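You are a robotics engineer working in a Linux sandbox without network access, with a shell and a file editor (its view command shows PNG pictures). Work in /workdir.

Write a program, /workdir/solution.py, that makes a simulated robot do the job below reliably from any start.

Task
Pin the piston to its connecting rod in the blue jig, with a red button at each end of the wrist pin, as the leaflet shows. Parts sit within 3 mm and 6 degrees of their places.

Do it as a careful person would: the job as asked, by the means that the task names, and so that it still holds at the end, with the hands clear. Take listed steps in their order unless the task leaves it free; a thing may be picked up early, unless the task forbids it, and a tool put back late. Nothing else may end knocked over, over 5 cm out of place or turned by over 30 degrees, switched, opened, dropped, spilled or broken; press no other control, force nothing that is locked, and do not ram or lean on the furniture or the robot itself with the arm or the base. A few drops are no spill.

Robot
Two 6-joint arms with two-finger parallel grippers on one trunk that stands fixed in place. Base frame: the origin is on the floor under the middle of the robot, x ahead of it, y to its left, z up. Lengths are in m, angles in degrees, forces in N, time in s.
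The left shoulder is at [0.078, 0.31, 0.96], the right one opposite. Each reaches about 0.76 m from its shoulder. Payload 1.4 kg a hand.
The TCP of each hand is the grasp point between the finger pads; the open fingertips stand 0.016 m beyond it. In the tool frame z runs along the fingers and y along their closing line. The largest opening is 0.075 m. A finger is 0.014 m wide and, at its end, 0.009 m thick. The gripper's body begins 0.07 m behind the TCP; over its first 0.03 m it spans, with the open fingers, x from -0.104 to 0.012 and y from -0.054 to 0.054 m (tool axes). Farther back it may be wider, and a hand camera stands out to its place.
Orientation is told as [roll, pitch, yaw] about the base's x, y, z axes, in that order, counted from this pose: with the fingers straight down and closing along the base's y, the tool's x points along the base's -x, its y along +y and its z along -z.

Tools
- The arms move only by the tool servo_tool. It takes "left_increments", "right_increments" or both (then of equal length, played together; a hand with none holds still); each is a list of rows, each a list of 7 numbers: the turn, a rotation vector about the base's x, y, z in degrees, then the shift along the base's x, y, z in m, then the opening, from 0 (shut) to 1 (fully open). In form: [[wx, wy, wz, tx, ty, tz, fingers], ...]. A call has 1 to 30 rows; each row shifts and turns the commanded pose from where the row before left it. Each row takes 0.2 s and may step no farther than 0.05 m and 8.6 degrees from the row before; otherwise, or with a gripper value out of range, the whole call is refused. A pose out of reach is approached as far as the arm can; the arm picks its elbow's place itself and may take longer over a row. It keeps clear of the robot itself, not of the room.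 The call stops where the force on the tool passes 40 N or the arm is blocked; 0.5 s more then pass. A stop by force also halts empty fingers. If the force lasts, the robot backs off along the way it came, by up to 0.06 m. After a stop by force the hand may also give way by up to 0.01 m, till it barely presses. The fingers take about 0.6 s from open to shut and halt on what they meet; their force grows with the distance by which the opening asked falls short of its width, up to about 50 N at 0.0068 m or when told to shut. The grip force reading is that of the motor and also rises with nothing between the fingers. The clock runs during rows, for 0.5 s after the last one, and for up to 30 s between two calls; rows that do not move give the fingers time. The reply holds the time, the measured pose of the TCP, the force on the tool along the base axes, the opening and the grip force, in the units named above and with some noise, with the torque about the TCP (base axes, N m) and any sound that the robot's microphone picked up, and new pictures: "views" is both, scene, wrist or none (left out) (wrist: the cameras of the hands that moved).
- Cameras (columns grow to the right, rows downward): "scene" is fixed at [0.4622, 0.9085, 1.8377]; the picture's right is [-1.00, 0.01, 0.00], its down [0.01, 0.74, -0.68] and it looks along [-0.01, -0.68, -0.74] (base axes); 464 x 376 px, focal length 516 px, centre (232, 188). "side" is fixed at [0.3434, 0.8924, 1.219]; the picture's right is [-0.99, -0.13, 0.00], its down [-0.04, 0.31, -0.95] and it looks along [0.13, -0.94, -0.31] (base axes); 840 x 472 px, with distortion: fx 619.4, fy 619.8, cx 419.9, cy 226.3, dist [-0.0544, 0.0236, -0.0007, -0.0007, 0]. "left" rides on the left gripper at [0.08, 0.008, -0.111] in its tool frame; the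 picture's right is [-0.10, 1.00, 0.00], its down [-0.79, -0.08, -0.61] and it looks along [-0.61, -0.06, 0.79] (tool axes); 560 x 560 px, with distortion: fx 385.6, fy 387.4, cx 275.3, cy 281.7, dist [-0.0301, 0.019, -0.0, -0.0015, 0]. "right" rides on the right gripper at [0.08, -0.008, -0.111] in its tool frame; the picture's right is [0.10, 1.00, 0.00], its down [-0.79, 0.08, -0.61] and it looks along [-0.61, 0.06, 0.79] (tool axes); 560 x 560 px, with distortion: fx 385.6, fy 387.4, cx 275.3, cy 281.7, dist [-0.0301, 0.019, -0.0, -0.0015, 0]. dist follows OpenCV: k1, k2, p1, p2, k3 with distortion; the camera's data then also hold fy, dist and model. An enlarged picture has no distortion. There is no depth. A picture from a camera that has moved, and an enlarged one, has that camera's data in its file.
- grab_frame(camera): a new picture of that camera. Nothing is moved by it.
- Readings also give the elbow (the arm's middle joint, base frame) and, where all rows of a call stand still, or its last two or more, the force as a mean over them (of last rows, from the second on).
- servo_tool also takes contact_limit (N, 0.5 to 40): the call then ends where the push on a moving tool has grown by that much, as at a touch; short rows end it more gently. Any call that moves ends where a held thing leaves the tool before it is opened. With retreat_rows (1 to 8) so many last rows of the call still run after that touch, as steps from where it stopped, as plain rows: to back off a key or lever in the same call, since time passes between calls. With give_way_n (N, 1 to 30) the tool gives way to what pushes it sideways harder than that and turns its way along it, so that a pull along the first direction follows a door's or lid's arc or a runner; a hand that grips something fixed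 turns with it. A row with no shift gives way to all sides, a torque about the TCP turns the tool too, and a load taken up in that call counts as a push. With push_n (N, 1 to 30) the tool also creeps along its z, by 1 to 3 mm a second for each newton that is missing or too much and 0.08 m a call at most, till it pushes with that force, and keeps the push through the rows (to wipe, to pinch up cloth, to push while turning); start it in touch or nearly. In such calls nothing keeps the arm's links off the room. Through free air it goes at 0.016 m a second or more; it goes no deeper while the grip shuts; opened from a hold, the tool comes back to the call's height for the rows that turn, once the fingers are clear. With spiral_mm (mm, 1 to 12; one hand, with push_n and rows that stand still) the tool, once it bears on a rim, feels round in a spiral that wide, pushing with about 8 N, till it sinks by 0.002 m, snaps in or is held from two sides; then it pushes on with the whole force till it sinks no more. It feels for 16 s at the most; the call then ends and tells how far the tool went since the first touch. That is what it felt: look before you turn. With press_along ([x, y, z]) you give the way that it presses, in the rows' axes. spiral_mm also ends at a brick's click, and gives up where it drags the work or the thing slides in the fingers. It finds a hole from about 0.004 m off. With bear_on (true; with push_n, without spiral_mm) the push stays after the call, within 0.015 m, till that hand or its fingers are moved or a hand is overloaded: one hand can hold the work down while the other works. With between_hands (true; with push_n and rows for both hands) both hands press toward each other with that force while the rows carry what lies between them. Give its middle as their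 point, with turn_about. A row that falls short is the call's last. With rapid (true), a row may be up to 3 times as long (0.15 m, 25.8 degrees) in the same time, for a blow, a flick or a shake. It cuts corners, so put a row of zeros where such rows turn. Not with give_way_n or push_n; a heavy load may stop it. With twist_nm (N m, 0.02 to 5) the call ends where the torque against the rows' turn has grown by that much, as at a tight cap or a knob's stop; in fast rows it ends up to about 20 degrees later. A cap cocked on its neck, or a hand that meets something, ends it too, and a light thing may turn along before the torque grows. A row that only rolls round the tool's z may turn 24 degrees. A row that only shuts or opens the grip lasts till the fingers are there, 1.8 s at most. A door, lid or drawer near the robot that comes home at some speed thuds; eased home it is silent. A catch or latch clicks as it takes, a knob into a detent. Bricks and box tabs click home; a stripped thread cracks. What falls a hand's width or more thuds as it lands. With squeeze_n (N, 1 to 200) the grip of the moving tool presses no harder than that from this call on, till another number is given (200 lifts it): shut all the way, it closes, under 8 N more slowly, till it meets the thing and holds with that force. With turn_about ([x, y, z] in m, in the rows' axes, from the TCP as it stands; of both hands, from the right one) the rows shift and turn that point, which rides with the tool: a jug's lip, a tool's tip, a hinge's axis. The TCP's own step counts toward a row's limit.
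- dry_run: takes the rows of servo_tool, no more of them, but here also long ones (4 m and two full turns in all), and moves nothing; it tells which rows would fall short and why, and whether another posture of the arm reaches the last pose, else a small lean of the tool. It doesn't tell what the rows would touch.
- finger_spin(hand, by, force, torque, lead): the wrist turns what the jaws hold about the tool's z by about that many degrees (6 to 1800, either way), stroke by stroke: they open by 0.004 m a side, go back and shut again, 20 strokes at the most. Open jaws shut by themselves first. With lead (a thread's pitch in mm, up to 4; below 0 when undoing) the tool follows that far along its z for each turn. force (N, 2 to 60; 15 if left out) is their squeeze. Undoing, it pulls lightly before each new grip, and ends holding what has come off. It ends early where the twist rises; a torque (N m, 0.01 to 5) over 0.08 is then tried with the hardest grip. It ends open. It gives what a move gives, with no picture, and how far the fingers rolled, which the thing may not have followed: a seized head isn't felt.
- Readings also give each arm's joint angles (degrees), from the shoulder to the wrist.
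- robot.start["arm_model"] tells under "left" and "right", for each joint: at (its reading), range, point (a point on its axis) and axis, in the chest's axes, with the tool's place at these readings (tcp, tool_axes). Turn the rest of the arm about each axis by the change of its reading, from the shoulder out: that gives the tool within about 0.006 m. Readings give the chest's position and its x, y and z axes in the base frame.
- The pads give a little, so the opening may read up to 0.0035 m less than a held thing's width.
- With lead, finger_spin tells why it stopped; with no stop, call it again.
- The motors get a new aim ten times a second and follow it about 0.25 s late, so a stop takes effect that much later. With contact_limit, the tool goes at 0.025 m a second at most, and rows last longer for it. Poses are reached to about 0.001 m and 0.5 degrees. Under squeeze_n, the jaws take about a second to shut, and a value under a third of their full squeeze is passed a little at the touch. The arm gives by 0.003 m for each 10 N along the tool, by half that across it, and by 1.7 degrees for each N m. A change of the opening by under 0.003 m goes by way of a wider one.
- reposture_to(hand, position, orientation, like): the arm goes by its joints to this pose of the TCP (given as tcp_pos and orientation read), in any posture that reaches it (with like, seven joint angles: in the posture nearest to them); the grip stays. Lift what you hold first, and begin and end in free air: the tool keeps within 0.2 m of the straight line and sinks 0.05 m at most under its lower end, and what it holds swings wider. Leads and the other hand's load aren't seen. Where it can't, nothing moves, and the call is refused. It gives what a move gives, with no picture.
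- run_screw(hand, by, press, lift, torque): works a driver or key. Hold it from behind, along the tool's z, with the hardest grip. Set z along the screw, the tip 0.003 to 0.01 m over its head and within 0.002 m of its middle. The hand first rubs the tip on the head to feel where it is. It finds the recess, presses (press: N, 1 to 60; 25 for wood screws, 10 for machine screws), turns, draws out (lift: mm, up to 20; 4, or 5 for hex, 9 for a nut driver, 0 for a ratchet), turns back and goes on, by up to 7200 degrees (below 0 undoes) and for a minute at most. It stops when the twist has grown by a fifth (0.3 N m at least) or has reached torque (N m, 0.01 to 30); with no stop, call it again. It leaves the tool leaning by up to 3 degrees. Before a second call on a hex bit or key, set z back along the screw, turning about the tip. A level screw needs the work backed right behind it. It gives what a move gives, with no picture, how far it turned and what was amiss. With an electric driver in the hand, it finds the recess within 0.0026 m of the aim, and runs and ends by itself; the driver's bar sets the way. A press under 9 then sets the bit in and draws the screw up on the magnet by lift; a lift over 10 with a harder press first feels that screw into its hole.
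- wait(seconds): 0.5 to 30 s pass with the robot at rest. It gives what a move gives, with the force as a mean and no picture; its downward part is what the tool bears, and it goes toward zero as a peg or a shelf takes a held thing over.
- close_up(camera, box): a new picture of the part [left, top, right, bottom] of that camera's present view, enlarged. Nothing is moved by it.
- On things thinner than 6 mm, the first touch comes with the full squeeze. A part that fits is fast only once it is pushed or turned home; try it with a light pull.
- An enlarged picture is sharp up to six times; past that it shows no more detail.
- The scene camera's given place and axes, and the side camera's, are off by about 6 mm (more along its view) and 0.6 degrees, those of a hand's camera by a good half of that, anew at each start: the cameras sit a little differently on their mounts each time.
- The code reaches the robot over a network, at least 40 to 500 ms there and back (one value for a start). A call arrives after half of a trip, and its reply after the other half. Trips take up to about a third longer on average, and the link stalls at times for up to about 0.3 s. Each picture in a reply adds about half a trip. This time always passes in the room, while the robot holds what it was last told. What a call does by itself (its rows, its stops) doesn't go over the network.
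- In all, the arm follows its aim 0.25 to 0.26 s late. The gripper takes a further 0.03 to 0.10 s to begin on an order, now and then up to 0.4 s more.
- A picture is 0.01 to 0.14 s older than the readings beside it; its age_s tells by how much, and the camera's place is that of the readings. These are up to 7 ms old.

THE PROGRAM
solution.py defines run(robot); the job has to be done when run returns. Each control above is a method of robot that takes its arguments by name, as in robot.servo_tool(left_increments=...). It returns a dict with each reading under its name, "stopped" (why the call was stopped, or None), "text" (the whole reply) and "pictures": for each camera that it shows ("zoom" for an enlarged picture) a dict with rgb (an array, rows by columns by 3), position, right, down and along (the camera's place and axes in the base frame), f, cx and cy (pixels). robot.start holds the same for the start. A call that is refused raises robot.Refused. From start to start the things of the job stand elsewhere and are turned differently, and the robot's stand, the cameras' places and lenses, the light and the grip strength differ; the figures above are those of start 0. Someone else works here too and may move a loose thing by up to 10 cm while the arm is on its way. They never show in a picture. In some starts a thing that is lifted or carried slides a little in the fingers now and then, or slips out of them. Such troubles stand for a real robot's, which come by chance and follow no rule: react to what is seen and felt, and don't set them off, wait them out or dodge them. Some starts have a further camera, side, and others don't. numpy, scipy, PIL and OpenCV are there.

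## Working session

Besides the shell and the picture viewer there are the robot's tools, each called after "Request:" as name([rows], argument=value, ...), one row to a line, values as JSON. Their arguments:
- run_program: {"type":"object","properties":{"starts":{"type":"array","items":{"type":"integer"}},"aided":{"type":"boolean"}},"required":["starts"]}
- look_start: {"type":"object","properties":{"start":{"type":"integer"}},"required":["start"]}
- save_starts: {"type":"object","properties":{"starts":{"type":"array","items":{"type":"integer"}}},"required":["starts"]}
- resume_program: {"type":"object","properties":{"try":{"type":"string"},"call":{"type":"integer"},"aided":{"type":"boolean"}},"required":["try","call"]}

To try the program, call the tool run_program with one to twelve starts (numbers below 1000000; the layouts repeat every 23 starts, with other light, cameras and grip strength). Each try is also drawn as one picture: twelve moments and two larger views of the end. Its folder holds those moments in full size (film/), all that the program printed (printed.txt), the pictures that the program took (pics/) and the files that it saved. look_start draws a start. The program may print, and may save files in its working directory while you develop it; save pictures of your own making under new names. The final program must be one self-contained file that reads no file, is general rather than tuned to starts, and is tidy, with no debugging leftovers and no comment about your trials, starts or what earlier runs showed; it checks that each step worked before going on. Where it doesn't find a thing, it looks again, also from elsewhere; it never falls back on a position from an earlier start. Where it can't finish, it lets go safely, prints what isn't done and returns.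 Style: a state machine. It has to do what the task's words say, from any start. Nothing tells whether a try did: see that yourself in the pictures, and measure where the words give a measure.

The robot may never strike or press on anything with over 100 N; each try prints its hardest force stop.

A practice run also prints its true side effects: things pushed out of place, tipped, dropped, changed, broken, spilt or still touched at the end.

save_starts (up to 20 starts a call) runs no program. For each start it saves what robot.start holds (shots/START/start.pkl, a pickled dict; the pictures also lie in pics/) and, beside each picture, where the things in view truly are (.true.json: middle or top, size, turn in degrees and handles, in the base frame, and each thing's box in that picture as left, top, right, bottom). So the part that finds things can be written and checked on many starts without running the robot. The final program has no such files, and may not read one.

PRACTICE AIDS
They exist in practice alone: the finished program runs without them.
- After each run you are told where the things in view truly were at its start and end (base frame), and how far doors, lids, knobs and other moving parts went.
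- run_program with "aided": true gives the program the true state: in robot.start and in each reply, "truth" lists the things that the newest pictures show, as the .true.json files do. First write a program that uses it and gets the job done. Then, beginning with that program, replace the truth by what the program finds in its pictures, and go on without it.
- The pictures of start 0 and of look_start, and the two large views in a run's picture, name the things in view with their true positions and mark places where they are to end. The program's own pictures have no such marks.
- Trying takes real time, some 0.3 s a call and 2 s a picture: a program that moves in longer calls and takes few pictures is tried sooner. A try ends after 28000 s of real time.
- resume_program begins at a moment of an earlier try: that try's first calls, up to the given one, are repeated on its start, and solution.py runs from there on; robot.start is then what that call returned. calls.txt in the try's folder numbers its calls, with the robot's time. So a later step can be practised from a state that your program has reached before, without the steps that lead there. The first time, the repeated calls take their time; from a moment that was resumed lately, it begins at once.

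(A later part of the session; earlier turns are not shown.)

```bash
cd /workdir; cat src/60_plan.py
```

```text
# ---------------------------------------------------------------- grips and routes

class Grip:
    """The hand's pose in a thing's frame, and the thing's width between the fingers (mm)."""

    def __init__(self, T, width, cost=0.0):
        self.T, self.width, self.cost = T, width, cost
        self.opening = min(round(width + 16), FULL_OPENING)


def pinch(contact, closing, pointing, depth, width, cost):
    """The grip whose fingertips reach depth beyond a point midway between the pads."""
    return Grip(pose((contact + (depth - 16) * pointing) * MM, np.c_[np.cross(closing, pointing), closing, pointing]), width, cost)


def fan(contact, closing, depth, width, slants, cost=0.0):
    """Grips from above, slanted about the closing line, with the hand either way round."""
    return [pinch(np.array(contact), g * closing, turn(closing, a) @ -Z, depth, width, cost + (a / 60) ** 2) for a in slants for g in (1, -1)]


def plug_grips(lowest):
    """Grips on a round part that leave it free below the level lowest."""
    grips = []
    for a in (0, 15, 25, 35, 45, 55, 65, 75, 90):
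        s, c = np.sin(np.radians(a)), np.cos(np.radians(a))
        depth = np.clip(7 * c / max(s, 0.1), 6, 12)
        grips += fan((0, 0, lowest + depth * c + 7 * s), Y, depth, 23.3, [a])
    return grips


def slants(most):
    return np.arange(-most, most + 1, 10)


def encloses(kind, grip):
    """Whether the hand fits round the thing."""
    balls = hand_balls(round(grip.width + 5))
    return (kind.shape.distance(apply(grip.T, balls[:, :3])) > balls[:, 3] - 0.5 * MM).all()


GRIPS = {BUTTON: plug_grips(-1.5), PIN: plug_grips(11),
         PISTON: fan((-9.5, 0, 26), X, 12, 57.4, slants(60)) + fan((2, 0, 43), Y, 7, 38.2, range(-40, 71, 10), 4),
         ROD: fan((90, 0, 2), Y, 8, 24.7, slants(50)) + fan((70, 0, 2), Y, 8, 23, slants(50), 2)
         + fan((149.2, -42, 4.5), X, 7, 49.6, range(0, 61, 10), 3) + fan((149.2, 42, 4.5), X, 7, 49.6, range(0, -61, -10), 3)}
LYING = [(turn(Y, 90), yaws(180, 30), 4)]
PARKING = {BUTTON: [(FLAT, [0], 0), (turn(Y, 15), yaws(360, 45), 2)] + LYING, PIN: [(FLAT, [0], 0)] + LYING,
           PISTON: [(turn(X, roll), yaws(360, 30), roll > 0) for roll in (0, 65, 90, 115)], ROD: [(FLAT, yaws(360, 20), 0)]}
HOVER = 0.05


def nearest(kind, T, goal):
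    """The pose that looks the same as goal and is turned least from T."""
    if len(kind.twins) > 2:
        return pose(goal[:3, 3], swing(T[:3, 2], np.sign(T[:3, 2] @ goal[:3, 2]) * goal[:3, 2]) @ T[:3, :3])
    return max(goal @ kind.twins, key=lambda twin: np.trace(twin.T[:3, :3] @ T[:3, :3]))


def backed(T, distance):
    """A hand's pose drawn back and up."""
    return moved(T, distance * unit(Z - T[:3, 2]))


def overlap(balls, others):
    """The least distance between two sets of balls."""
    return (cdist(balls[:, :3], others[:, :3]) - balls[:, 3:] - others[:, 3]).min()


class Planner:
    """Chooses grips, places to change grip, places to look from and ways between them."""

    def __init__(self, world):
        self.world = world

    def clearance(self, balls, skip=()):
        """How far the balls stay from the table and from what stands on it."""
        points, radii = balls[:, :3], balls[:, 3]
        least = (np.minimum(points[:, 2] - TABLE + 0.002, self.world.ground.distance(points)) - radii).min()
        for thing in self.world.things:
            near = np.linalg.norm(points - apply(thing.T, thing.shape.middle), axis=1) - radii < thing.shape.radius + min(least, 0.04)
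            if near.any() and thing not in skip:
                least = min(least, (thing.distance(points[near]) - radii[near]).min())
        return least

    def bulk(self, arm, q):
        """Balls on the arm and on what it holds."""
        if arm.held is None:
            return arm.balls(q)
        corners = arm.held.shape.corners
        corners = apply(arm.pose_at(q) @ arm.held.value, corners[::1 + len(corners) // 70])
        return np.vstack([np.c_[corners, np.zeros(len(corners))], arm.balls(q)])

    # ------------------------------------------------------------ from grip to grip

    def parking(self, thing):
        """Poses on bare table in which the thing could be put down, with their costs."""
        kind, ground = thing.kind, self.world.ground
        free = ground.bare & ground.open & ~ground.footprints([t for t in self.world.things if t is not thing])
        room = ndimage.distance_transform_edt(np.pad(free, 1))[1:-1, 1:-1] * CELL
        cells, spots = lattice(*REGION, CELL, TABLE), []
        ease = np.minimum(room.ravel() - min(kind.shape.radius, 0.06), 0.06) - 0.1 * abs(cells[:, 0] - 0.42) - 0.03 * abs(cells[:, 1])
        ease[(room.ravel() < min(kind.shape.radius, 0.045) + 0.02) | (cells[:, 0] > 0.66)] = -np.inf
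        while len(spots) < 14 and ease.max() > -np.inf:
            spots.append(cells[ease.argmax()])
            ease[np.linalg.norm(cells - spots[-1], axis=1) < 0.07] = -np.inf
        stops, corners = [], kind.shape.corners[::1 + len(kind.shape.corners) // 60]
        for spot, (rest, turns, cost) in itertools.product(spots, PARKING[kind]):
            for yaw in turns:
                R = turn(Z, yaw) @ rest
                T = pose(spot - R @ kind.shape.middle * [1, 1, 0] + kind.height(R) * Z, R)
                margin = ground.read(room, apply(T, corners)).min()
                if margin > 0.018:
                    stops.append((T, cost + 60 * max(0.05 - margin, 0)))
        return stops

    def cramp(self, arm, thing, T, width, shifts):
        """The cost of having the hand at T and at some shifts from it, for want of room."""
        q, margins = arm.solve(np.array([backed(T, HOVER), backed(T, 0.02)] + [moved(T, shift) for shift in shifts]))
        if margins.min() < 2:
            return np.inf
        least = min(self.clearance(arm.balls(joints, width), [thing]) - spare for joints, spare in zip(q, [0.008, 0.003] + [0] * len(shifts)))
        return np.inf if least < -0.002 else 6 * ramp(least, 0.008, -0.002) ** 2

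    def route(self, thing, goal, entry, shunned=()):
        """The easiest legs (arm, grip, pose taken at, pose left at) that bring a thing to its goal.

        It comes in from the shift entry. If an arm holds it, the first leg keeps that grip."""
        arms, kind, grips = self.world.arms, thing.kind, [grip for grip in GRIPS[thing.kind] if encloses(thing.kind, grip)]
        holder = next((arm for arm in arms if arm.held is thing), None)
        if holder:
            grips.append(Grip(inv(thing.value), holder.width))
        poses, fees = (np.array(column) for column in zip((thing.T, 0), (goal, 0), *self.parking(thing)))
        hands = kind.twins @ np.array([grip.T for grip in grips])[:, None]
        margins = np.array([[arm.solve(T @ hands)[1] for arm in arms] for T in poses])
        slope = (poses[:, None, None, 2] * hands[..., 2]).sum(-1)
        costs = 4 * ramp(margins, 20, 3) ** 2 + np.array([grip.cost for grip in grips])[:, None] + fees[:, None, None, None]
        costs[(margins < 3) | (slope[:, None] > -0.3)] = np.inf
        if kind is ROD:  # its eye is hard to place when the hand's camera looks along it from behind
            costs[1] += 15 * (hands[..., 0, 2] < -0.57)
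        checked = np.zeros(costs.shape, bool)
        if holder:
            costs[:, :, -1] += np.where(np.array(arms) == holder, 0, np.inf)[:, None]
            costs[0], checked[0] = np.inf, True
            costs[0, arms.index(holder), -1, 0] = 0
        for arm, T in shunned:
            costs[0, arms.index(arm)] += 4 * (np.abs(thing.T @ hands - T).max((2, 3)) < 0.2)
        best = costs.min(3).reshape(len(poses), -1)
        for _ in range(3000):
            legs = self.cheapest(best, bool(holder))
            visits = [(stop, *divmod(hold, len(grips))) for start, end, hold in legs for stop in (start, end)]
            visits = [(*visit, costs[visit].argmin()) for visit in visits]
            fresh = [visit for visit in visits if not checked[visit]]
            if not fresh:
                return [(arms[a], grips[g], poses[i] @ kind.twins[k], poses[j] @ kind.twins[m])
                        for (i, a, g, k), (j, _, _, m) in zip(visits[::2], visits[1::2])]
            for visit in fresh:
                stop, a, g, k = visit
                width, shifts = (grips[g].width + 10, [entry, 0 * Z]) if stop == 1 else (grips[g].opening, [0 * Z])
                costs[visit] += self.cramp(arms[a], thing, poses[stop] @ hands[g, k], width, shifts)
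                checked[visit], best[stop, a * len(grips) + g] = True, costs[stop, a, g].min()
        raise Setback(f'no way was found to bring the {kind.name} to its place')

    @staticmethod
    def cheapest(costs, held):
        """Legs (from stop, to stop, hold) from stop 0 to stop 1, given the cost of each hold at each stop."""
        reached, history, totals = np.r_[0, np.full(len(costs) - 1, np.inf)], [], []
        for _ in range(5):
            taking = reached[:, None] + costs
            leaving = taking.min(0) + costs + 6
            history.append((taking, leaving))
            reached = leaving.min(1)
            totals.append(reached[1])
            reached[:2] = np.inf
            if min(totals) < reached.min(initial=np.inf) + 6:
                break
        if min(totals) == np.inf:
            raise Setback('no grip that is within reach leads to the jig')
        legs, end = [], 1
        for taking, leaving in history[np.argmin(totals)::-1]:
            hold = leaving[end].argmin()
            legs.insert(0, (taking[:, hold].argmin(), end, hold))
            end = legs[0][0]
        return legs

    # ------------------------------------------------------------ from place to place

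    def way(self, arm, goal):
        """Joint positions that lead to goal, and by how much they fall short of the room wanted."""
        other, ends, options = self.world.other(arm), np.array([arm.q, goal]), [[goal]]
        poses = [arm.pose_at(q) for q in ends]
        tucked = arm.solve(stance(arm, *REST))[0] * [0, 1, 1, 1, 1, 0]
        for rise in (0.03, 0.07, 0.12, 0.18):
            top = max(T[2, 3] for T in poses) + rise - 0.03
            raised, margins = arm.solve(np.array([moved(T, np.clip(top - T[2, 3], rise / 2, 0.16) * Z) for T in poses]))
            first, last = np.where(margins[:, None] > 2, raised, ends)
            options += [[first, last, goal], [first, *(tucked + q * [1, 0, 0, 0, 0, 0] for q in ends), last, goal]]
        blocker, outcomes = self.bulk(other, other.q), []

        def room(q):
            balls = self.bulk(arm, q)
            return min(self.clearance(balls, [arm.held]), overlap(balls, blocker) - 0.035)

        spare = np.array([room(arm.q), max(room(goal), 0)])
        for stations in sorted(options, key=len):
            stations, lack = np.array([arm.q, *stations]), 0.005 * (len(stations) > 3)
            path = np.vstack([np.linspace(a, b, 2 + int(abs(b - a).max() / 0.06))[1:] for a, b in zip(stations, stations[1:])])
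            for q in path:
                wanted = min(0.028, *(spare - 0.003 + 0.06 * abs(q - ends).max(1)))
                lack = max(lack, wanted - room(q))
                if lack > min([0.05] + [o[1] for o in outcomes]):
                    break
            outcomes.append((list(stations[1:]), lack))
            if lack <= 0.001 + 0.004 * (len(stations) > 4):
                break
        return min(outcomes, key=lambda outcome: outcome[1])

    def lookout(self, arm, points, busy, shunned, best_dip):
        """Joint positions from which the arm's camera sees the points well, beside the other arm's busy positions."""
        other, focus = self.world.other(arm), points.mean(0)
        blockers = [self.bulk(other, q) for q in busy]
        screens = [Node(pose(), Balls(other.balls(q)[-62:])) for q in busy] + [Node(other.pose_at(q), other.hand.shape) for q in busy]
        screens += [thing for thing in self.world.things if thing is not other.held]
        spots = np.array(list(itertools.product(yaws(360, 15), (22, 32, 44, 58), (0.24, 0.29, 0.36, 0.45))))
        sights = np.array([turn(Z, course) @ turn(Y, dip) @ X for course, dip, _ in spots])
        poses = np.array([tool((0, 0, 0), course, dip - 70) for course, dip, _ in spots])
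        eyes = focus - sights * spots[:, 2:]
        poses[:, :3, 3] = eyes - poses[:, :3, :3] @ arm.camera.value[:3, 3]
        joints, margins = arm.solve(poses)
        costs = 4 * spots[:, 2] + abs(spots[:, 1] - best_dip) / 80 + ramp(margins, 15, 4) + 0.15 * abs(joints - arm.q).max(1)
        costs[margins < 4] = np.inf
        for eye in [apply(other.pose_at(busy[-1]), other.camera.value[:3, 3]), *shunned]:
            costs += 2.5 * (sights @ unit(focus - eye)) ** 2
        best, choice = np.inf, None
        for i in np.argsort(costs):
            if costs[i] >= best:
                break
            balls = arm.balls(joints[i], FULL_OPENING)
            if self.clearance(balls) > 0.03 and min(overlap(balls, blocker) for blocker in blockers) > 0.09:
                line = np.linspace(eyes[i], focus, 12)[:-2]
                hidden = np.any([screen.hides(points, eyes[i], 0.0) for screen in screens], 0).mean()
                cost = costs[i] + 3 * hidden + 3 * (self.world.ground.distance(line).min() < 0.005)
                if cost < best:
                    best, choice = cost, joints[i]
        return choice
```

```bash
cd /workdir; cat src/70_job.py
```

```text
# ---------------------------------------------------------------- the job

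class Step:
    """One picture of the leaflet. Lengths are in mm, from the part's final place back along its way in.

    The part's nose meets its hole at the depth mouth, shy of the jig's back stop, and the fingers open at the depth release."""

    def __init__(self, text, kind, in_piston, height, way, nose, mouth, release, leeway, shy=0.0):
        self.text, self.kind, self.in_piston, self.way = text, kind, in_piston, way
        self.height, self.nose, self.mouth, self.release, self.shy = np.array([height, nose, mouth, release, shy]) * MM
        self.leeway = np.array(leeway) * MM


STEPS = [Step('the first button on the peg', BUTTON, False, 24, Z, 9, 8.9, 0, (5, 5, 2.2)),
         Step('the piston over that button', PISTON, False, 64.8, Z, 49.8, 18, 0, (5, 5, 3), 1.6),
         Step('the rod between the bosses', ROD, True, 0, X, 0, 36.4, 0, (2, 2, 3)),
         Step('the pin through piston and rod', PIN, True, -0.3, Z, 31.5, 81.6, 42, (5, 5, 21)),
         Step('the second button on the pin', BUTTON, True, 40.2, Z, 9, 18.6, 13.5, (5, 5, 2))]
ON_THE_EYE = 0.043  # the depth at which the pin is held up by a rod that is out of line
PATIENCE = 10  # setbacks that are borne in one step


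class Job:
    """A state machine: each state is a method that returns the next one."""

    def __init__(self, robot):
        self.world = World(robot)
        self.planner = Planner(self.world)
        self.fitted, self.part, self.stuck_pin, self.arm = [], None, None, self.world.arms[0]
        self.leg = self.taken_at = self.left_at = None
        self.shunned, self.lookouts, self.reviewed = [], [], False
        self.surveys = self.pushes = self.parkings = self.fumbles = 0
        self.setbacks = [0] * (len(STEPS) + 1)

    def run(self, state):
        while state:
            state = self.attempt(state)

    def attempt(self, state):
        try:
            return state()
        except (Setback, self.world.robot.Refused, np.linalg.LinAlgError) as trouble:
            print(f'Setback: {trouble}.')
            self.setbacks[len(self.fitted)] += 1
            if state == self.finish or max(self.setbacks) > PATIENCE + 2:
                return self.report
            return self.give_up if max(self.setbacks) >= PATIENCE else self.recover

    @property
    def step(self):
        return STEPS[len(self.fitted)]

    def place(self, step, depth=0.0):
        """Where the step's part belongs, drawn back by depth."""
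        T = jig = self.world.jig.T
        if step.in_piston:
            T = nearest(PISTON, jig, self.fitted[1].T)
        return pose(apply(T, step.height * Z), (jig if step.kind is ROD else T)[:3, :3]) @ pose(depth * step.way)

    def offset(self, step, part):
        """How far the part still has to go, how far its nose is off its way, and its tilt."""
        goal = self.place(step)
        T = inv(goal) @ nearest(step.kind, goal, part.T)
        nose = apply(T, -step.nose * step.way) + step.nose * step.way
        depth = nose @ step.way
        return depth, nose - depth * step.way, np.degrees(np.linalg.norm(rotvec(T[:3, :3])))

    def inserted(self):
        depth, aside, _ = self.offset(self.step, self.part)
        return depth < self.step.mouth + 0.003 and np.linalg.norm(aside) < 0.01

    def gauge(self, step, part, views):
        """How far a part that was let go in the bore still has to sink."""
        part.value = self.place(step)
        self.world.correct(views)
        self.world.likeliest(part, [self.place(step, depth) for depth in np.arange(0, step.mouth, 0.0015)], views)
        return self.offset(step, part)[0]

    def capped(self, views):
        """Whether a button fills the top of the bore."""
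        points = apply(self.place(STEPS[-1]), ring(circle(0.007, 8), STEPS[-1].nose))
        return any(view.sample(view.colour('red'), view.project(points)).mean() > 0.6 for view in views)

    def accept(self):
        self.part.fitted = True
        self.fitted.append(self.part)
        self.parkings, self.pushes, self.shunned, self.lookouts = 0, 0, [], []

    def route(self, part):
        step = self.step
        entry = self.place(step, step.mouth + 0.012)[:3, 3] - self.place(step, step.release)[:3, 3]
        return self.planner.route(part, self.place(step, step.release), entry, self.shunned)

    # ------------------------------------------------------------ moves and looks

    def take_stance(self, arm, spot):
        q = arm.solve(stance(arm, *spot))[0]
        if abs(arm.q - q).max() > 0.05:
            arm.follow(self.planner.way(arm, q)[0] if self.world.ground else [q], opening=FULL_OPENING)

    def go(self, arm, q, opening=None):
        """Take the arm to a joint position through free air, with the other arm out of the way."""
        other = self.world.other(arm)
        stations, lack = self.planner.way(arm, q)
        if lack > 0.004 and other.held is None:
            self.take_stance(other, REST)
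            stations, lack = self.planner.way(arm, q)
        if lack > 0.025:
            raise Setback(f'the {arm.side} arm has no free way')
        arm.follow(stations, 30 if arm.held is None else 22, opening)

    def go_to(self, arm, T, opening=None):
        q, margin = arm.solve(T)
        if margin < 0:
            raise Setback(f'the {arm.side} arm cannot reach its aim')
        self.go(arm, q, opening)

    def see(self, *views):
        part, before = self.part, self.part.value
        self.world.doubt(part)
        if part in self.world.look(*views):
            raise Setback(f'the {part.kind.name} is not where it was expected')
        if part.parent and np.linalg.norm(gap(before, nearest(part.kind, before, part.value))[3:]) > np.radians(18):
            raise Setback(f'the {part.kind.name} has turned in the fingers')

    def post(self, arm, busy):
        """Aim a free hand's camera at the place where the part goes in, each time from a new side."""
        step = self.step
        depth, dip = (0.024, 58) if step.kind is ROD else (step.mouth - step.nose, 22)
        points = apply(self.place(step, depth), np.vstack([ring(circle(0.014, 6), z) for z in (0.002, 0.012)]))
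        lookout = self.planner.lookout(arm, points, busy, self.lookouts[-2:], dip)
        if lookout is not None:
            self.go(arm, lookout, FULL_OPENING)
            self.lookouts.append(arm.camera.p)

    def post_lookout(self, busy):
        """Have the other hand watch while the working arm goes through its busy positions."""
        self.post(self.world.other(self.arm), busy)
        self.see(*map(self.world.picture, self.world.arms))

    def close_ups(self):
        """Both hands' pictures of the place where the part goes in."""
        step = self.step
        focus, radius = (0.07, 0.13) if step.kind is ROD else (step.mouth - step.nose, 0.085)
        return [self.world.picture(arm, self.place(step, focus)[:3, 3], radius) for arm in self.world.arms]

    def watch(self):
        self.see(*self.close_ups())
        return self.offset(self.step, self.part)

    def aim(self, depth, shy=0.0):
        """The hand's pose that has the part on its way at this depth."""
        return nearest(self.part.kind, self.part.T, self.place(self.step, depth) @ pose(shy * X)) @ inv(self.part.value)

    def advance(self, depth, force=0.0, shy=0.0):
        """Bring the part to a depth, and press it on with a force if it is held up there."""
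        step, part = self.step, self.part
        way = self.place(step)[:3, :3] @ step.way
        self.arm.nudge(self.aim(depth, shy), -force * way, apply(inv(self.arm.hand.T), part.p - step.nose * way))
        return self.watch()

    def line_up(self, depth, tolerance):
        """Hold the part freely on its way at a depth."""
        step = self.step
        for _ in range(5):
            self.arm.nudge(self.aim(depth, step.shy))
            reached, aside, tilt = self.watch()
            if np.linalg.norm(aside - step.shy * X + (reached - depth) * (step.way == X)) < tolerance and tilt < 1.5:
                break

    def back_off(self, arm, distance=HOVER):
        joints, margins = arm.solve(np.array([backed(arm.hand.T, d * distance) for d in (0.4, 1)]))
        arm.follow(joints[margins > 0] if (margins > 0).any() else [arm.q], 12)

    def rest_part(self):
        """Leave the part's weight to what lies under it."""
        self.arm.bearing = False
        self.arm.set_fingers(0)

    def let_go(self):
        arm, part = self.arm, self.part
        self.rest_part()
        T, self.left_at, self.reviewed = part.T, arm.hand.T, False
        arm.set_fingers(min(round(arm.width) + 12, FULL_OPENING))
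        arm.held = None
        self.world.set_down(part, T, spread(2, 3))
        self.back_off(arm)

    # ------------------------------------------------------------ states

    def survey(self):
        """Look over the table with both hands' cameras."""
        world, views = self.world, []
        for arm in sorted(world.arms, key=lambda arm: arm is not self.arm):
            self.take_stance(arm, REST)
        for arm in world.arms:
            for spot in SURVEYS[self.surveys % len(SURVEYS)]:
                self.take_stance(arm, spot)
                views.append(world.snapshot(arm))
            self.take_stance(arm, REST)
        self.surveys += 1
        world.take_stock(views)
        complete = sum(thing.kind.weight > 0 for thing in world.things) == len(STEPS)
        return self.choose if complete or self.surveys > 1 else self.survey

    def choose(self):
        if len(self.fitted) == len(STEPS):
            return self.finish
        parts = [part for part in self.world.all(self.step.kind) if not part.fitted]
        self.part = max(parts, key=lambda part: abs(part.T[2, 2]), default=None)
        if self.part is None:
            raise Setback(f'no {self.step.kind.name} was found')
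        return self.fetch

    def fetch(self):
        world, part = self.world, self.part
        arm, grip, planned, _ = self.route(part)[0]
        self.arm = arm
        self.go_to(arm, backed(planned @ grip.T, HOVER), grip.opening)
        for distance in (0.018, 0, 0, 0, 0):
            self.see(world.picture(arm))
            seen = nearest(part.kind, planned, part.T)
            change, miss = gap(planned, seen), gap(arm.hand.T, seen @ grip.T)
            if np.linalg.norm(change[:3]) > 0.02 or np.linalg.norm(change[3:]) > 0.25:
                raise Setback(f'the {part.kind.name} has moved')
            if (abs(miss[:3] @ arm.hand.T[:3, :3]) < np.array([1.5, 2.5, 1.5]) * MM).all():
                break
            arm.nudge(backed(seen @ grip.T, distance))
        arm.set_fingers(0)
        if abs(arm.width + 1.5 - grip.width) > 5:
            self.shunned.append((arm, planned @ grip.T))
            arm.set_fingers(grip.opening)
            raise Setback(f'the fingers missed the {part.kind.name}')
        self.taken_at, self.fumbles, self.pushes = arm.hand.T, 0, 0
        world.take(arm, part, seen, grip.T)
        if part.kind is ROD and self.inserted():
            self.post_lookout([arm.q])
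            return self.coax if self.stuck_pin else self.centre
        arm.follow([arm.solve(moved(arm.hand.T, d * Z))[0] for d in (0.02, HOVER)], 10)
        return self.carry

    def carry(self):
        self.see(self.world.picture(self.arm))
        legs = self.route(self.part)
        self.leg = legs[0]
        return self.park if len(legs) > 1 else self.present

    def park(self):
        """Put the part down on the table so as to take it anew."""
        arm, part, T = self.arm, self.part, self.leg[3]
        self.go_to(arm, moved(T, HOVER * Z) @ inv(part.value))
        for height in (0.015, 0.002):
            self.see(self.world.picture(arm))
            arm.nudge(moved(nearest(part.kind, part.T, T), height * Z) @ inv(part.value))
        arm.bearing = False
        arm.press(-2 * Z)
        self.let_go()
        self.parkings += 1
        if self.parkings > 4:
            raise Setback(f'the {part.kind.name} has to be put down again and again')
        self.see(self.world.picture(arm))
        return self.fetch

    def present(self):
        """Bring the part before its place, under the eye of the other arm."""
        arm, part, step = self.arm, self.part, self.step
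        twin = inv(self.place(step, step.release)) @ self.leg[3]
        hands = [self.place(step, depth) @ twin @ inv(part.value) for depth in (step.mouth + 0.016, step.release)]
        hands.insert(0, moved(hands[0], 0.025 * Z))
        busy = list(arm.solve(np.array(hands))[0])
        self.go(arm, busy[0])
        self.post_lookout(busy)
        self.watch()
        self.line_up(step.mouth + 0.012, 3 * MM)
        return self.slide if step.kind is ROD else self.enter

    def enter(self):
        """Set the part's nose into its hole."""
        step = self.step
        for force in (1.5, 2, 3, 5):
            self.line_up(step.mouth + 0.005, 1.1 * MM)
            for shy in (step.shy, 0):
                depth, aside, _ = self.advance(step.mouth - 0.001, force, shy)
                sunk, off = step.mouth - depth, np.linalg.norm(aside)
                if sunk > 2.8 * MM and off < 2.2 * MM or force > 1.5 and sunk > 1.5 * MM and off < 1.2 * MM:
                    return self.lower
        raise Setback(f'the {step.kind.name} did not find its way in')

    def lower(self):
        step, force = self.step, 0.0
        depth = self.offset(step, self.part)[0]
        while depth > step.release + (0.003 if step.release else 0.0015):
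            last, aim = depth, max(depth - 0.016, step.release)
            depth = self.advance(aim, force + (aim == step.release))[0]
            force += 2 * (last - depth < 0.003)
            if force > 8:
                if step.release and depth < step.mouth - (step.mouth - step.release) / 3:
                    break
                raise Setback(f'the {step.kind.name} is stuck')
        self.let_go()
        return self.check

    def slide(self):
        """Bring the rod's eye between the bosses."""
        self.line_up(self.step.mouth + 0.005, 1.1 * MM)
        for depth in (0.026, 0.012):
            self.line_up(depth, 3 * MM)
        return self.centre

    def centre(self):
        """Lay the rod down with its eye in line with the piston's bore."""
        for _ in range(4):
            self.arm.bearing = True
            self.line_up(0, 1.1 * MM)
            self.rest_part()
            depth, aside, _ = self.watch()
            if np.hypot(depth, aside[1]) < 1.2 * MM:
                break
        self.let_go()
        return self.check

    def coax(self):
        """Move the rod about under the pin that stands on it, till the pin drops through its eye."""
        for shift in np.vstack([(0, 0), circle(1.8, 6), circle(3.4, 9)]) * MM:
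            self.arm.nudge(moved(self.aim(0), [*shift, 0]), 0 * Z)
            if self.gauge(STEPS[3], self.stuck_pin, self.close_ups()) < ON_THE_EYE - 0.008:
                break
        self.let_go()
        self.accept()
        self.part, self.stuck_pin = self.stuck_pin, None
        return self.check

    def check(self):
        step, part, views = self.step, self.part, self.close_ups()
        if step.release:
            self.gauge(step, part, views)
        self.world.doubt(part)
        lost = part in self.world.look(*views) and not step.release
        depth, aside, tilt = self.offset(step, part)
        leeway = step.leeway * (1 + 0.25 * self.setbacks[len(self.fitted)] * (step.kind is ROD))
        absent = step is STEPS[-1] and not self.capped(views)
        sits = not (lost or absent) and (abs(aside + depth * step.way) < leeway).all() and tilt < 5
        if not (sits or self.reviewed) and (self.pushes or absent or not step.release):
            return self.review
        if part.kind is PIN and self.pushes > 1 and abs(depth - ON_THE_EYE) < 0.007:
            self.stuck_pin, part.fitted = part, True
            self.fitted.pop().fitted = False
            raise Setback('the pin stands on the rod')
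        if absent:
            self.world.forget(part)
            raise Setback('no button shows at the top of the bore')
        if step.release and self.pushes < (3 if not sits else step is STEPS[-1]):
            return self.push
        if sits:
            self.accept()
            return self.choose
        if step is STEPS[-1]:
            return self.finish
        self.shunned.append((self.arm, self.left_at))
        raise Setback(f'the {part.kind.name} does not sit right')

    def review(self):
        """Look at a part that seems amiss from another side before doing anything about it."""
        self.reviewed = True
        self.post(self.arm, [self.world.other(self.arm).q])
        self.world.correct([self.world.picture(self.arm)])
        return self.check

    def push(self):
        """Press the part home with the shut fingertips."""
        arm, step, R = self.arm, self.step, self.left_at[:3, :3]
        tip = min(np.array([(6.5, 0, 16), (-9, 0, 16)]) * MM, key=lambda corner: R[2] @ corner)

        def above(height):
            top = self.offset(step, self.part)[0] + step.nose
            return pose(self.place(step, top + height)[:3, 3] - R @ tip, R)

        if self.reviewed:
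            self.go_to(arm, above(HOVER))
        self.pushes, self.reviewed = self.pushes + 1, False
        arm.set_fingers(0)
        for height in (0.015, 0.004):
            arm.nudge(above(height))
            self.world.correct(self.close_ups())
        arm.nudge(above(0), -3 * Z, tip)
        arm.press(-(3 + 3 * self.pushes) * Z, tip)
        arm.press((0, 0, 0))
        self.back_off(arm)
        arm.set_fingers(FULL_OPENING / 2)
        return self.check

    def recover(self):
        """Get the hand into free air and see where the work can go on."""
        arm, part = self.arm, self.part
        if arm.held:
            arm.set_fingers(0)
            if self.stuck_pin or arm.width < 4 and self.inserted():
                self.let_go()
                return self.choose if self.stuck_pin else self.check
            if arm.width < 4:
                arm.held, arm.bearing = None, False
                self.world.forget(part)
        if arm.held:
            arm.bearing, self.fumbles = True, self.fumbles + 1
            if self.inserted():
                arm.nudge(self.aim(self.step.mouth + 0.012), 0 * Z)
            self.back_off(arm, 0.02)
            return self.carry if self.fumbles < 3 else self.put_back
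        if self.world.ground and self.planner.clearance(arm.balls(arm.q)) < 0.025:
            self.back_off(arm, 0.035)
        if part in self.world.things and part.missing:
            self.world.forget(part)
        return self.choose if part in self.world.things else self.survey

    def put_back(self):
        """Return the part to where it was taken from, by touch."""
        arm = self.arm
        self.go_to(arm, moved(self.taken_at, HOVER * Z))
        arm.bearing = False
        arm.nudge(moved(self.taken_at, 0.01 * Z), -3 * Z)
        self.let_go()
        self.shunned.append((arm, self.taken_at))
        self.world.forget(self.part)
        return self.survey if max(self.setbacks) < PATIENCE else self.finish

    def give_up(self):
        if self.arm.held and (self.arm.width < 4 or self.inserted()):
            self.let_go()
        return self.put_back if self.arm.held else self.finish

    def finish(self):
        """Take both hands clear of the work."""
        for arm in sorted(self.world.arms, key=lambda arm: arm is not self.arm):
            self.take_stance(arm, REST)
        return self.report

    def report(self):
        left = [step.text for step in STEPS[len(self.fitted):]]
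        print('Not done: ' + '; '.join(left) + '.' if left else 'The piston is pinned to its rod, with a button at each end.')


def run(robot):
    job = Job(robot)
    job.run(job.survey)
```

```bash
cd /workdir; export OMP_NUM_THREADS=1; cat dev/x4.py; timeout 200 python3 dev/x4.py 037; timeout 200 python3 dev/x4.py 038; ls runs | tr '\n' ' '; ls dev
```

```text
import re,glob,sys
for f in sum((sorted(glob.glob(f'/workdir/runs/{a}*/log.txt')) for a in sys.argv[1:]),[]):
    st=None; sp=None; route=way=last=''
    for l in open(f):
        m=re.match(r'== (\w+) #(\d+) t=(\d+) cpu=(\d+) step (\d)',l)
        if m: st,sp,n=m[1],int(m[5]),m[2]; continue
        if sp!=2: continue
        if l.startswith('  route'): route=l.split('|')[-1].strip().split('->'); route=route[0].split('(')[0][-7:]+route[1]
        if l.startswith('  way') and 'lack' in l and st in('present','fetch'): way=l[6]+l.split(' to ',1)[1].split(')')[0]+')'
        if 'offset' in l:
            v=re.sub(r' +',' ',l.replace('offset depth','').replace('(mouth 36) aside','').strip())
            if st=='check': print(f[-16:-8],n,route,way,'|',last,'|',v)
            last=v
start162 247  r w51 (0.56 -0.03 lean 40 to -1) l(0.51 0.19 lean 26 to -45) | 0.5 [ 0. 0.1 -0.4] tilt 0.1 | 0.5 [ 0. 0.1 -0.7] tilt 0.3
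start164 256  r w25 (0.56 -0.01 lean 51 to 89) l(0.36 0.05 lean 48 to 0) | 0.6 [ 0. 0.8 -0.2] tilt 0.3 | 0.9 [ 0. 2.2 -0.6] tilt 0.5
start164 288  r w25 (0.56 -0.02 lean 50 to 90) l(0.36 0.05 lean 48 to 0) | -0.2 [0. 0.1 0.4] tilt 0.7 | 0.4 [ 0. 3.3 -0.7] tilt 0.4
start164 315  r w25 (0.56 -0.02 lean 50 to 90) l(0.52 0.18 lean 48 to -75) | 0.3 [ 0. 0.2 -0.6] tilt 0.7 | 2.8 [ 0. 2.4 -0.9] tilt 1.3
start164 351  r w25 (0.56 -0.02 lean 50 to 90) l(0.36 0.05 lean 48 to 0) | -0.2 [0. 0.1 0.2] tilt 0.5 | 0.3 [ 0. 2.8 -0.6] tilt 0.8
start164 379  r w25 (0.56 -0.02 lean 50 to 90) l(0.36 0.05 lean 48 to 0) | -0.2 [0. 0.7 0. ] tilt 0.4 | 0.4 [ 0. 2.8 -0.7] tilt 0.9
start164 424  r w25 (0.56 -0.02 lean 50 to 90) l(0.52 0.18 lean 48 to -75) | 0.8 [ 0. -0.4 -0. ] tilt 0.4 | 3.3 [ 0. 1.1 -0.9] tilt 0.9
start168 204  r w51 (0.50 0.03 lean 40 to -1) l(0.45 0.24 lean 26 to -45) | -0.3 [ 0. -0.3 -0.4] tilt 0.3 | -0.2 [ 0. -0.1 -0.7] tilt 0.4
start169 625  r w25 (0.52 -0.02 lean 30 to 89) l(0.28 0.10 lean 38 to -15) | 0.5 [ 0. -0.6 -0.7] tilt 0.2 | 0.4 [ 0. -0.8 -0.6] tilt 0.3
start171 211  r w25 (0.56 -0.07 lean 51 to 91) l(0.37 -0.01 lean 48 to 0) | 0.8 [ 0. 0.2 -0. ] tilt 0.3 | -0.0 [ 0. 1.5 -0.5] tilt 0.8
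start172 200  r w25 (0.51 -0.02 lean 30 to 89) l(0.33 0.09 lean 38 to -15) | 0.4 [ 0. 0.1 -0.6] tilt 0.2 | 0.3 [ 0. -0.4 -0.5] tilt 0.2
start173 200  r w51 (0.52 -0.02 lean 40 to -0) l(0.46 0.21 lean 26 to -45) | 0.1 [ 0. -0.5 -0.5] tilt 0.3 | 0.1 [ 0. -0.5 -0.8] tilt 0.3
start174 231  r w25 (0.51 -0.07 lean 20 to 90) l(0.27 0.06 lean 38 to -15) | -0.2 [ 0. -0.4 -0.7] tilt 0.4 | -0.6 [ 0. -0.7 -0.4] tilt 0.5
start175 168  r w52 (0.57 -0.03 lean 49 to -0) l(0.49 0.16 lean 26 to -30) | 0.1 [ 0. 0. -0.8] tilt 0.3 | -0.1 [ 0. -0.1 -0.7] tilt 0.2
start176 271  r w25 (0.56 -0.06 lean 51 to 91) l(0.37 -0.00 lean 48 to 0) | 0.6 [ 0. -0.1 -0.3] tilt 0.3 | 0.2 [ 0. 0.9 -0.7] tilt 0.6
start179 197  l w51 (0.51 -0.03 lean 42 to -1) l(0.51 -0.08 lean 42 to -1) | 0.3 [ 0. -1. -0.7] tilt 0.4 | -0.2 [ 0. -1.7 -1. ] tilt 0.7
start180 178  r w23 (0.50 -0.10 lean 1 to -45) l(0.26 0.00 lean 38 to -15) | -0.7 [ 0. -0.1 0.4] tilt 0.4 | -0.0 [ 0. 0.5 -0.3] tilt 1.0
start187 261  r w52 (0.51 -0.07 lean 49 to 0) l(0.43 0.12 lean 26 to -30) | 0.4 [ 0. 0.1 -0.4] tilt 0.3 | 0.3 [ 0. 0.1 -0.7] tilt 0.2
start188 210  r w51 (0.55 -0.08 lean 30 to -1) l(0.50 0.14 lean 26 to -45) | 0.5 [ 0. -0. -0.5] tilt 0.2 | 0.5 [ 0. 0.3 -0.8] tilt 0.2
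start189 252  r w51 (0.51 -0.07 lean 42 to 0) l(0.44 0.12 lean 26 to -30) | 0.8 [ 0. 0.6 -0.6] tilt 0.5 | 0.5 [ 0. 0.6 -0.7] tilt 0.5
start192 207  r w25 (0.52 -0.02 lean 30 to 89) l(0.35 0.09 lean 38 to -15) | 0.1 [ 0. -0.5 -0.5] tilt 0.3 | 0.2 [ 0. -0.6 -0.5] tilt 0.3
start195 204  r w25 (0.51 -0.02 lean 30 to 89) l(0.33 0.09 lean 38 to -15) | 0.4 [ 0. 0.5 -0.6] tilt 0.3 | 0.4 [ 0. 0.1 -0.3] tilt 0.2
start197 220  r w25 (0.51 -0.07 lean 20 to 91) l(0.27 0.06 lean 38 to -15) | 0.2 [ 0. -0.1 -0.5] tilt 0.4 | 0.1 [ 0. 0.1 -0.7] tilt 0.3
start200 169  r w51 (0.55 -0.09 lean 30 to -2) l(0.50 0.13 lean 26 to -45) | 0.2 [ 0. -0.8 -0.5] tilt 0.2 | 0.2 [ 0. -0.4 -0.8] tilt 0.2
start203 272  r w23 (0.50 -0.10 lean 0 to -82) l(0.26 0.00 lean 38 to -15) | -0.1 [ 0. 0.4 -0.1] tilt 0.3 | -0.0 [ 0. 0.6 -0.4] tilt 0.6
start204 326  l w52 (0.55 0.02 lean 42 to -2) l(0.55 -0.03 lean 42 to -2) | 0.5 [0. 0.8 3. ] tilt 0.9 | 2.2 [ 0. -1.6 2.1] tilt 0.9
start204 331  l w52 (0.55 0.02 lean 42 to -2) l(0.55 -0.03 lean 42 to -2) | 2.2 [ 0. -1.6 2.1] tilt 0.9 | 1.7 [ 0. 10.8 1.2] tilt 5.0
start205 255  r w52 (0.57 -0.03 lean 40 to -1) l(0.49 0.16 lean 26 to -30) | 0.8 [ 0. -0.1 -0.2] tilt 0.5 | 0.5 [ 0. 0.2 -0.6] tilt 0.4
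start206 277  l w25 (0.52 0.08 lean 30 to -92) r(0.51 -0.14 lean 48 to 90) | 2.7 [ 0. -0.1 0.6] tilt 0.3 | 0.9 [ 0. 1.2 -0.2] tilt 0.7
001_start0 004_start16 005_start16 006_start13 006_start2 006_start9 007_start11 007_start19 008_start7 009_start11 009_start34 010_start0 010_start7 011_start0 011_start7 012_start0 012_start7 013_start7 014_start100 015_start101 015_start102 015_start103 015_start92 015_start93 015_start94 015_start95 015_start96 015_start97 015_start98 015_start99 016_start100 016_start99 017_start99 018_start99 019_start99 020_start99 021_start99 022_start99 023_start99 024_start100 024_start95 024_start96 024_start99 025_start99 026_start99 027_start99 028_start99 029_start99 030_start99 031_start99 032_start104 032_start105 032_start106 032_start107 032_start108 032_start109 033_start110 033_start111 033_start112 033_start113 033_start114 034_start119 034_start124 034_start132 034_start137 035_start138 035_start140 035_start143 035_start144 035_start150 035_start154 036_start138 036_start140 036_start143 036_start144 036_start150 036_start154 037_start162 037_start164 037_start168 037_start169 037_start171 037_start172 037_start173 037_start174 037_start175 037_start176 037_start179 037_start180 038_start187 038_start188 038_start189 038_start191 038_start192 038_start195 038_start197 038_start200 038_start203 038_start204 038_start205 038_start206 039_start204 040_start188 041_start188 042_start188 a1.py
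a2.py
base.py
big_100.pkl
big_101.pkl
big_102.pkl
big_103.pkl
big_92.pkl
big_93.pkl
big_94.pkl
big_95.pkl
big_96.pkl
big_97.pkl
big_98.pkl
big_99.pkl
cal_100.pkl
cal_101.pkl
cal_102.pkl
cal_103.pkl
cal_92.pkl
cal_93.pkl
cal_94.pkl
cal_95.pkl
cal_96.pkl
cal_97.pkl
cal_98.pkl
cal_99.pkl
calib.pkl
det_92.pkl
det_93.pkl
det_94.pkl
dims.json
e1.py
e10.py
e11.py
e12.py
e2.py
e3.py
e4.py
e5.py
e6.py
e7.py
e8.py
e9.py
ed.py
fd.py
hands.pkl
items_button.pkl
items_pin.pkl
jump.py
keep.pkl
kin.py
lg.sh
look.py
mk.sh
off.py
old_fit.py
opt.json
plot.py
pm.py
q1.py
s1.py
s2.py
s20.py
s21.py
s22.py
sc1.py
sheet.py
src_037
start.pkl
start0_model.pkl
sv
t1.py
t10.py
t11.py
t12.py
t13.py
t14.py
t15.py
t16.py
t17.py
t18.py
t19.py
t2.py
t20.py
t21.py
t3.py
t4.py
t5.py
t6.py
t7.py
t8.py
t9.py
tr.py
true_100.pkl
true_101.pkl
true_102.pkl
true_92.pkl
true_93.pkl
true_94.pkl
true_95.pkl
true_96.pkl
true_97.pkl
true_98.pkl
true_99.pkl
u1.py
u10.py
u11.py
u12.py
u13.py
u14.py
u15.py
u16.py
u17.py
u18.py
u19.py
u2.py
u3.py
u4.py
u5.py
u6.py
u7.py
u8.py
u9.py
v.py
vt.py
w1.py
w2.py
w3.py
w4.py
world_100.pkl
world_101.pkl
world_102.pkl
world_103.pkl
world_104.pkl
world_105.pkl
world_106.pkl
world_107.pkl
world_108.pkl
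world_109.pkl
world_110.pkl
world_111.pkl
world_112.pkl
world_113.pkl
world_114.pkl
world_92.pkl
world_93.pkl
world_94.pkl
world_95.pkl
world_96.pkl
world_97.pkl
world_98.pkl
world_99.pkl
wrap.py
x1.py
x2.py
x3.py
x4.py
x5.py
y1.py
y2.py
```

```bash
cd /workdir; cat dev/mk.sh; cat dev/off.py; cat dev/w1.py; cat dev/lg.sh; ls dev/*.py | wc -l
```

```text
#!/bin/bash
# mk.sh 'json options'  -> dev build;  mk.sh final -> clean build
cd /workdir
if [ "$1" = final ]; then cat src/[0-9]*.py > solution.py; else (cat src/[0-9]*.py; echo; echo "OPTIONS=${1:-{\}}"; cat dev/wrap.py) > solution.py; fi
python3 -m py_compile solution.py && echo built $(wc -l < solution.py) $1
exec(open('/workdir/dev/v.py').read())
cv2.setNumThreads(1)
KINDS={k.name:k for k in (JIG,CRADLE,STRIP,PISTON,ROD,PIN,BUTTON)}
class Fake:
    n=0; truth=[]
    def __init__(s,st=None): s.start=st
    def grab_frame(s,camera): return s.rep
class Un(pickle.Unpickler):
    def persistent_load(s,p):
        return {'robot':lambda:s.robot,'kind':lambda n:KINDS[n],'shape':lambda n:KINDS[n].shape,'class':lambda n:globals()[n],'fwd':lambda:None,'step':lambda i:STEPS[i]}[p[0]](*p[1:])
def thaw(path):
    path=glob.glob(path)[0]
    u=Un(open(path,'rb')); u.robot=Fake(pickle.load(open((glob.glob(os.path.dirname(path)+'/start.pkl')+['/workdir/dev/start.pkl'])[0],'rb'))); o,state,n=u.load()
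    job,views=o if isinstance(o,tuple) else (o,[])
    for a in job.world.arms:
        a.joints.forward=functools.lru_cache(maxsize=32)(a.chain.forward)
    for nd in job.world.belief.nodes+[x for v in views for x in [v.camera,*v.screens]]:
        for c in nd.chain():
            if isinstance(c,Joints): c.forward=c.owner.forward
    for v in views: v.rgb=cv2.imdecode(v.rgb,1); v.unexplained=np.ones(v.rgb.shape[:2],np.float32)
    fresh=Job(u.robot)
    for k,v in fresh.__dict__.items(): job.__dict__.setdefault(k,v)
    for k,v in fresh.world.__dict__.items(): job.world.__dict__.setdefault(k,v)
    return job,views
def survey_data(n,which=0):
    """world, views, truth for start n"""
    if n<104:
        st,shots,LL,RL=load(f'01[45]_start{n}'); R=Fake(st); W=World(R); views=[]
        for cam,qL,qR,rL,rR,rep in shots[-8:]:
            W.arms[0].read(rL); W.arms[1].read(rR); R.rep=rep; views.append(W.snapshot(W.arms[cam=='right']))
        tr=[t for s in shots for t in s[-1]['truth']]
    else:
        d=sorted(glob.glob(f'/workdir/runs/*_start{n}/sv_*.pkl'))[0].rsplit('/',1)[0]
        job,views=thaw(sorted(glob.glob(d+'/sv_*.pkl'))[which]); W=job.world
        tr=[t for _,ts in json.load(open(d+'/truth.json')) for t in ts]
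    return W,views,list({(t['name'],tuple(np.round(t['centre'],2))):t for t in tr}.values())
def terr(b,truth):
    c=apply(b.T,[{PISTON:-0.0085,ROD:0.0835}.get(b.kind,0),0,0]); ts=[np.array(x['centre']) for x in truth if x['name'].endswith(b.kind.name)]
    return min((c-x for x in ts),key=np.linalg.norm)*1e3 if ts else None
def save_stage(W,views,truth,name):
    pickle.dump(([(b.kind.name,b.T) for b in W.things],[(cv2.imencode('.png',v.rgb)[1],v.f,v.centre,v.tint,v.camera.T,[(s.T,s.shape.centres,s.shape.radii) if isinstance(s.shape,Balls) else (s.T,) for s in v.screens]) for v in views],truth),open(f'/workdir/dev/sv/{name}.pkl','wb'))
ST=None
def load_stage(name):
    global ST
    ST=ST or pickle.load(open('/workdir/dev/start.pkl','rb'))
    th,vs,truth=pickle.load(open(f'/workdir/dev/sv/{name}.pkl','rb')); W=World(Fake(ST))
    for k,T in th: W.add(KINDS[k],T)
    views=[View({'rgb':cv2.imdecode(im,1),'f':f,'cx':c[0]+.5,'cy':c[1]+.5},Node(T),[Node(s[0],Balls(np.c_[s[1],s[2]]) if len(s)>1 else hand_shape(75.0)) for s in sc],tint) for im,f,c,tint,T,sc in vs]
    return W,views,truth
exec(open('/workdir/dev/v.py').read())
class Fake:
    def __init__(s,st): s.start=st
ST=load('014_start100')[0]
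KINDS={k.name:k for k in (JIG,CRADLE,STRIP,PISTON,ROD,PIN,BUTTON)}
def saved(n):
    W=World(Fake(ST)); th,g=pickle.load(open(f'/workdir/dev/world_{n}.pkl','rb'))
    for name,T in th: W.add(KINDS[name],T)
    W.ground=Ground.__new__(Ground); W.ground.__dict__=g; g.setdefault('wall',REGION[0, 1] + CELL * ((g['bare'].sum(0) > 5).argmax() - 0.5))
    return W
def tell(T):
    z=T[:3,2]; return '%.0f%s'%(angle(z,-Z),'' if T[2,0]<0 else 'h')
if __name__=='__main__':
  for n in map(int,sys.argv[1:]):
    W=saved(n); P=Planner(W); J=W.jig.T; print('\n',n,n%23,J[:2,3].round(2),end='')
    B=W.all(BUTTON)
    for things,z,entry,dz in ((B[:1],24,20*Z,0),(W.all(PISTON),64.8,25*Z,0),(W.all(ROD),63.7,50*X,0),(W.all(PIN),64.5,45*Z,40),(B[1:],105,10*Z,13)):
        if not things: continue
        th=things[0]; t=time.time()
        try:
            legs=P.route(th,J@pose((z+dz)*MM*Z),J[:3,:3]@entry*MM)
            print('  ',th.kind.name[:3],'%.0fs'%(time.time()-t),' | '.join(f'{a.side[0]} w{g.width:.0f} {tell(A@g.T)}>{tell(Bp@g.T)}' for a,g,A,Bp in legs),flush=True,end=';')
        except Setback as e: print('  ',th.kind.name,'%.1fs'%(time.time()-t),e,th.p)
        th.value=J@pose(z*MM*Z)
#!/bin/bash
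# lg.sh RUN from to : compact log between call numbers
awk -v a=${2:-0} -v b=${3:-9999} '{ if (match($0,/#[0-9]+/)) n=substr($0,RSTART+1,RLENGTH-1)+0; if (n>=a && n<=b) print }' /workdir/runs/$1*/log.txt | sed -E 's/ bias \[[^]]*\]//; s/\[ +/[/g; s/ +/ /g; s/\. / /g; s/\.\]/]/g; s/-0 /0 /g' | cut -c1-${W:-170}
87
```

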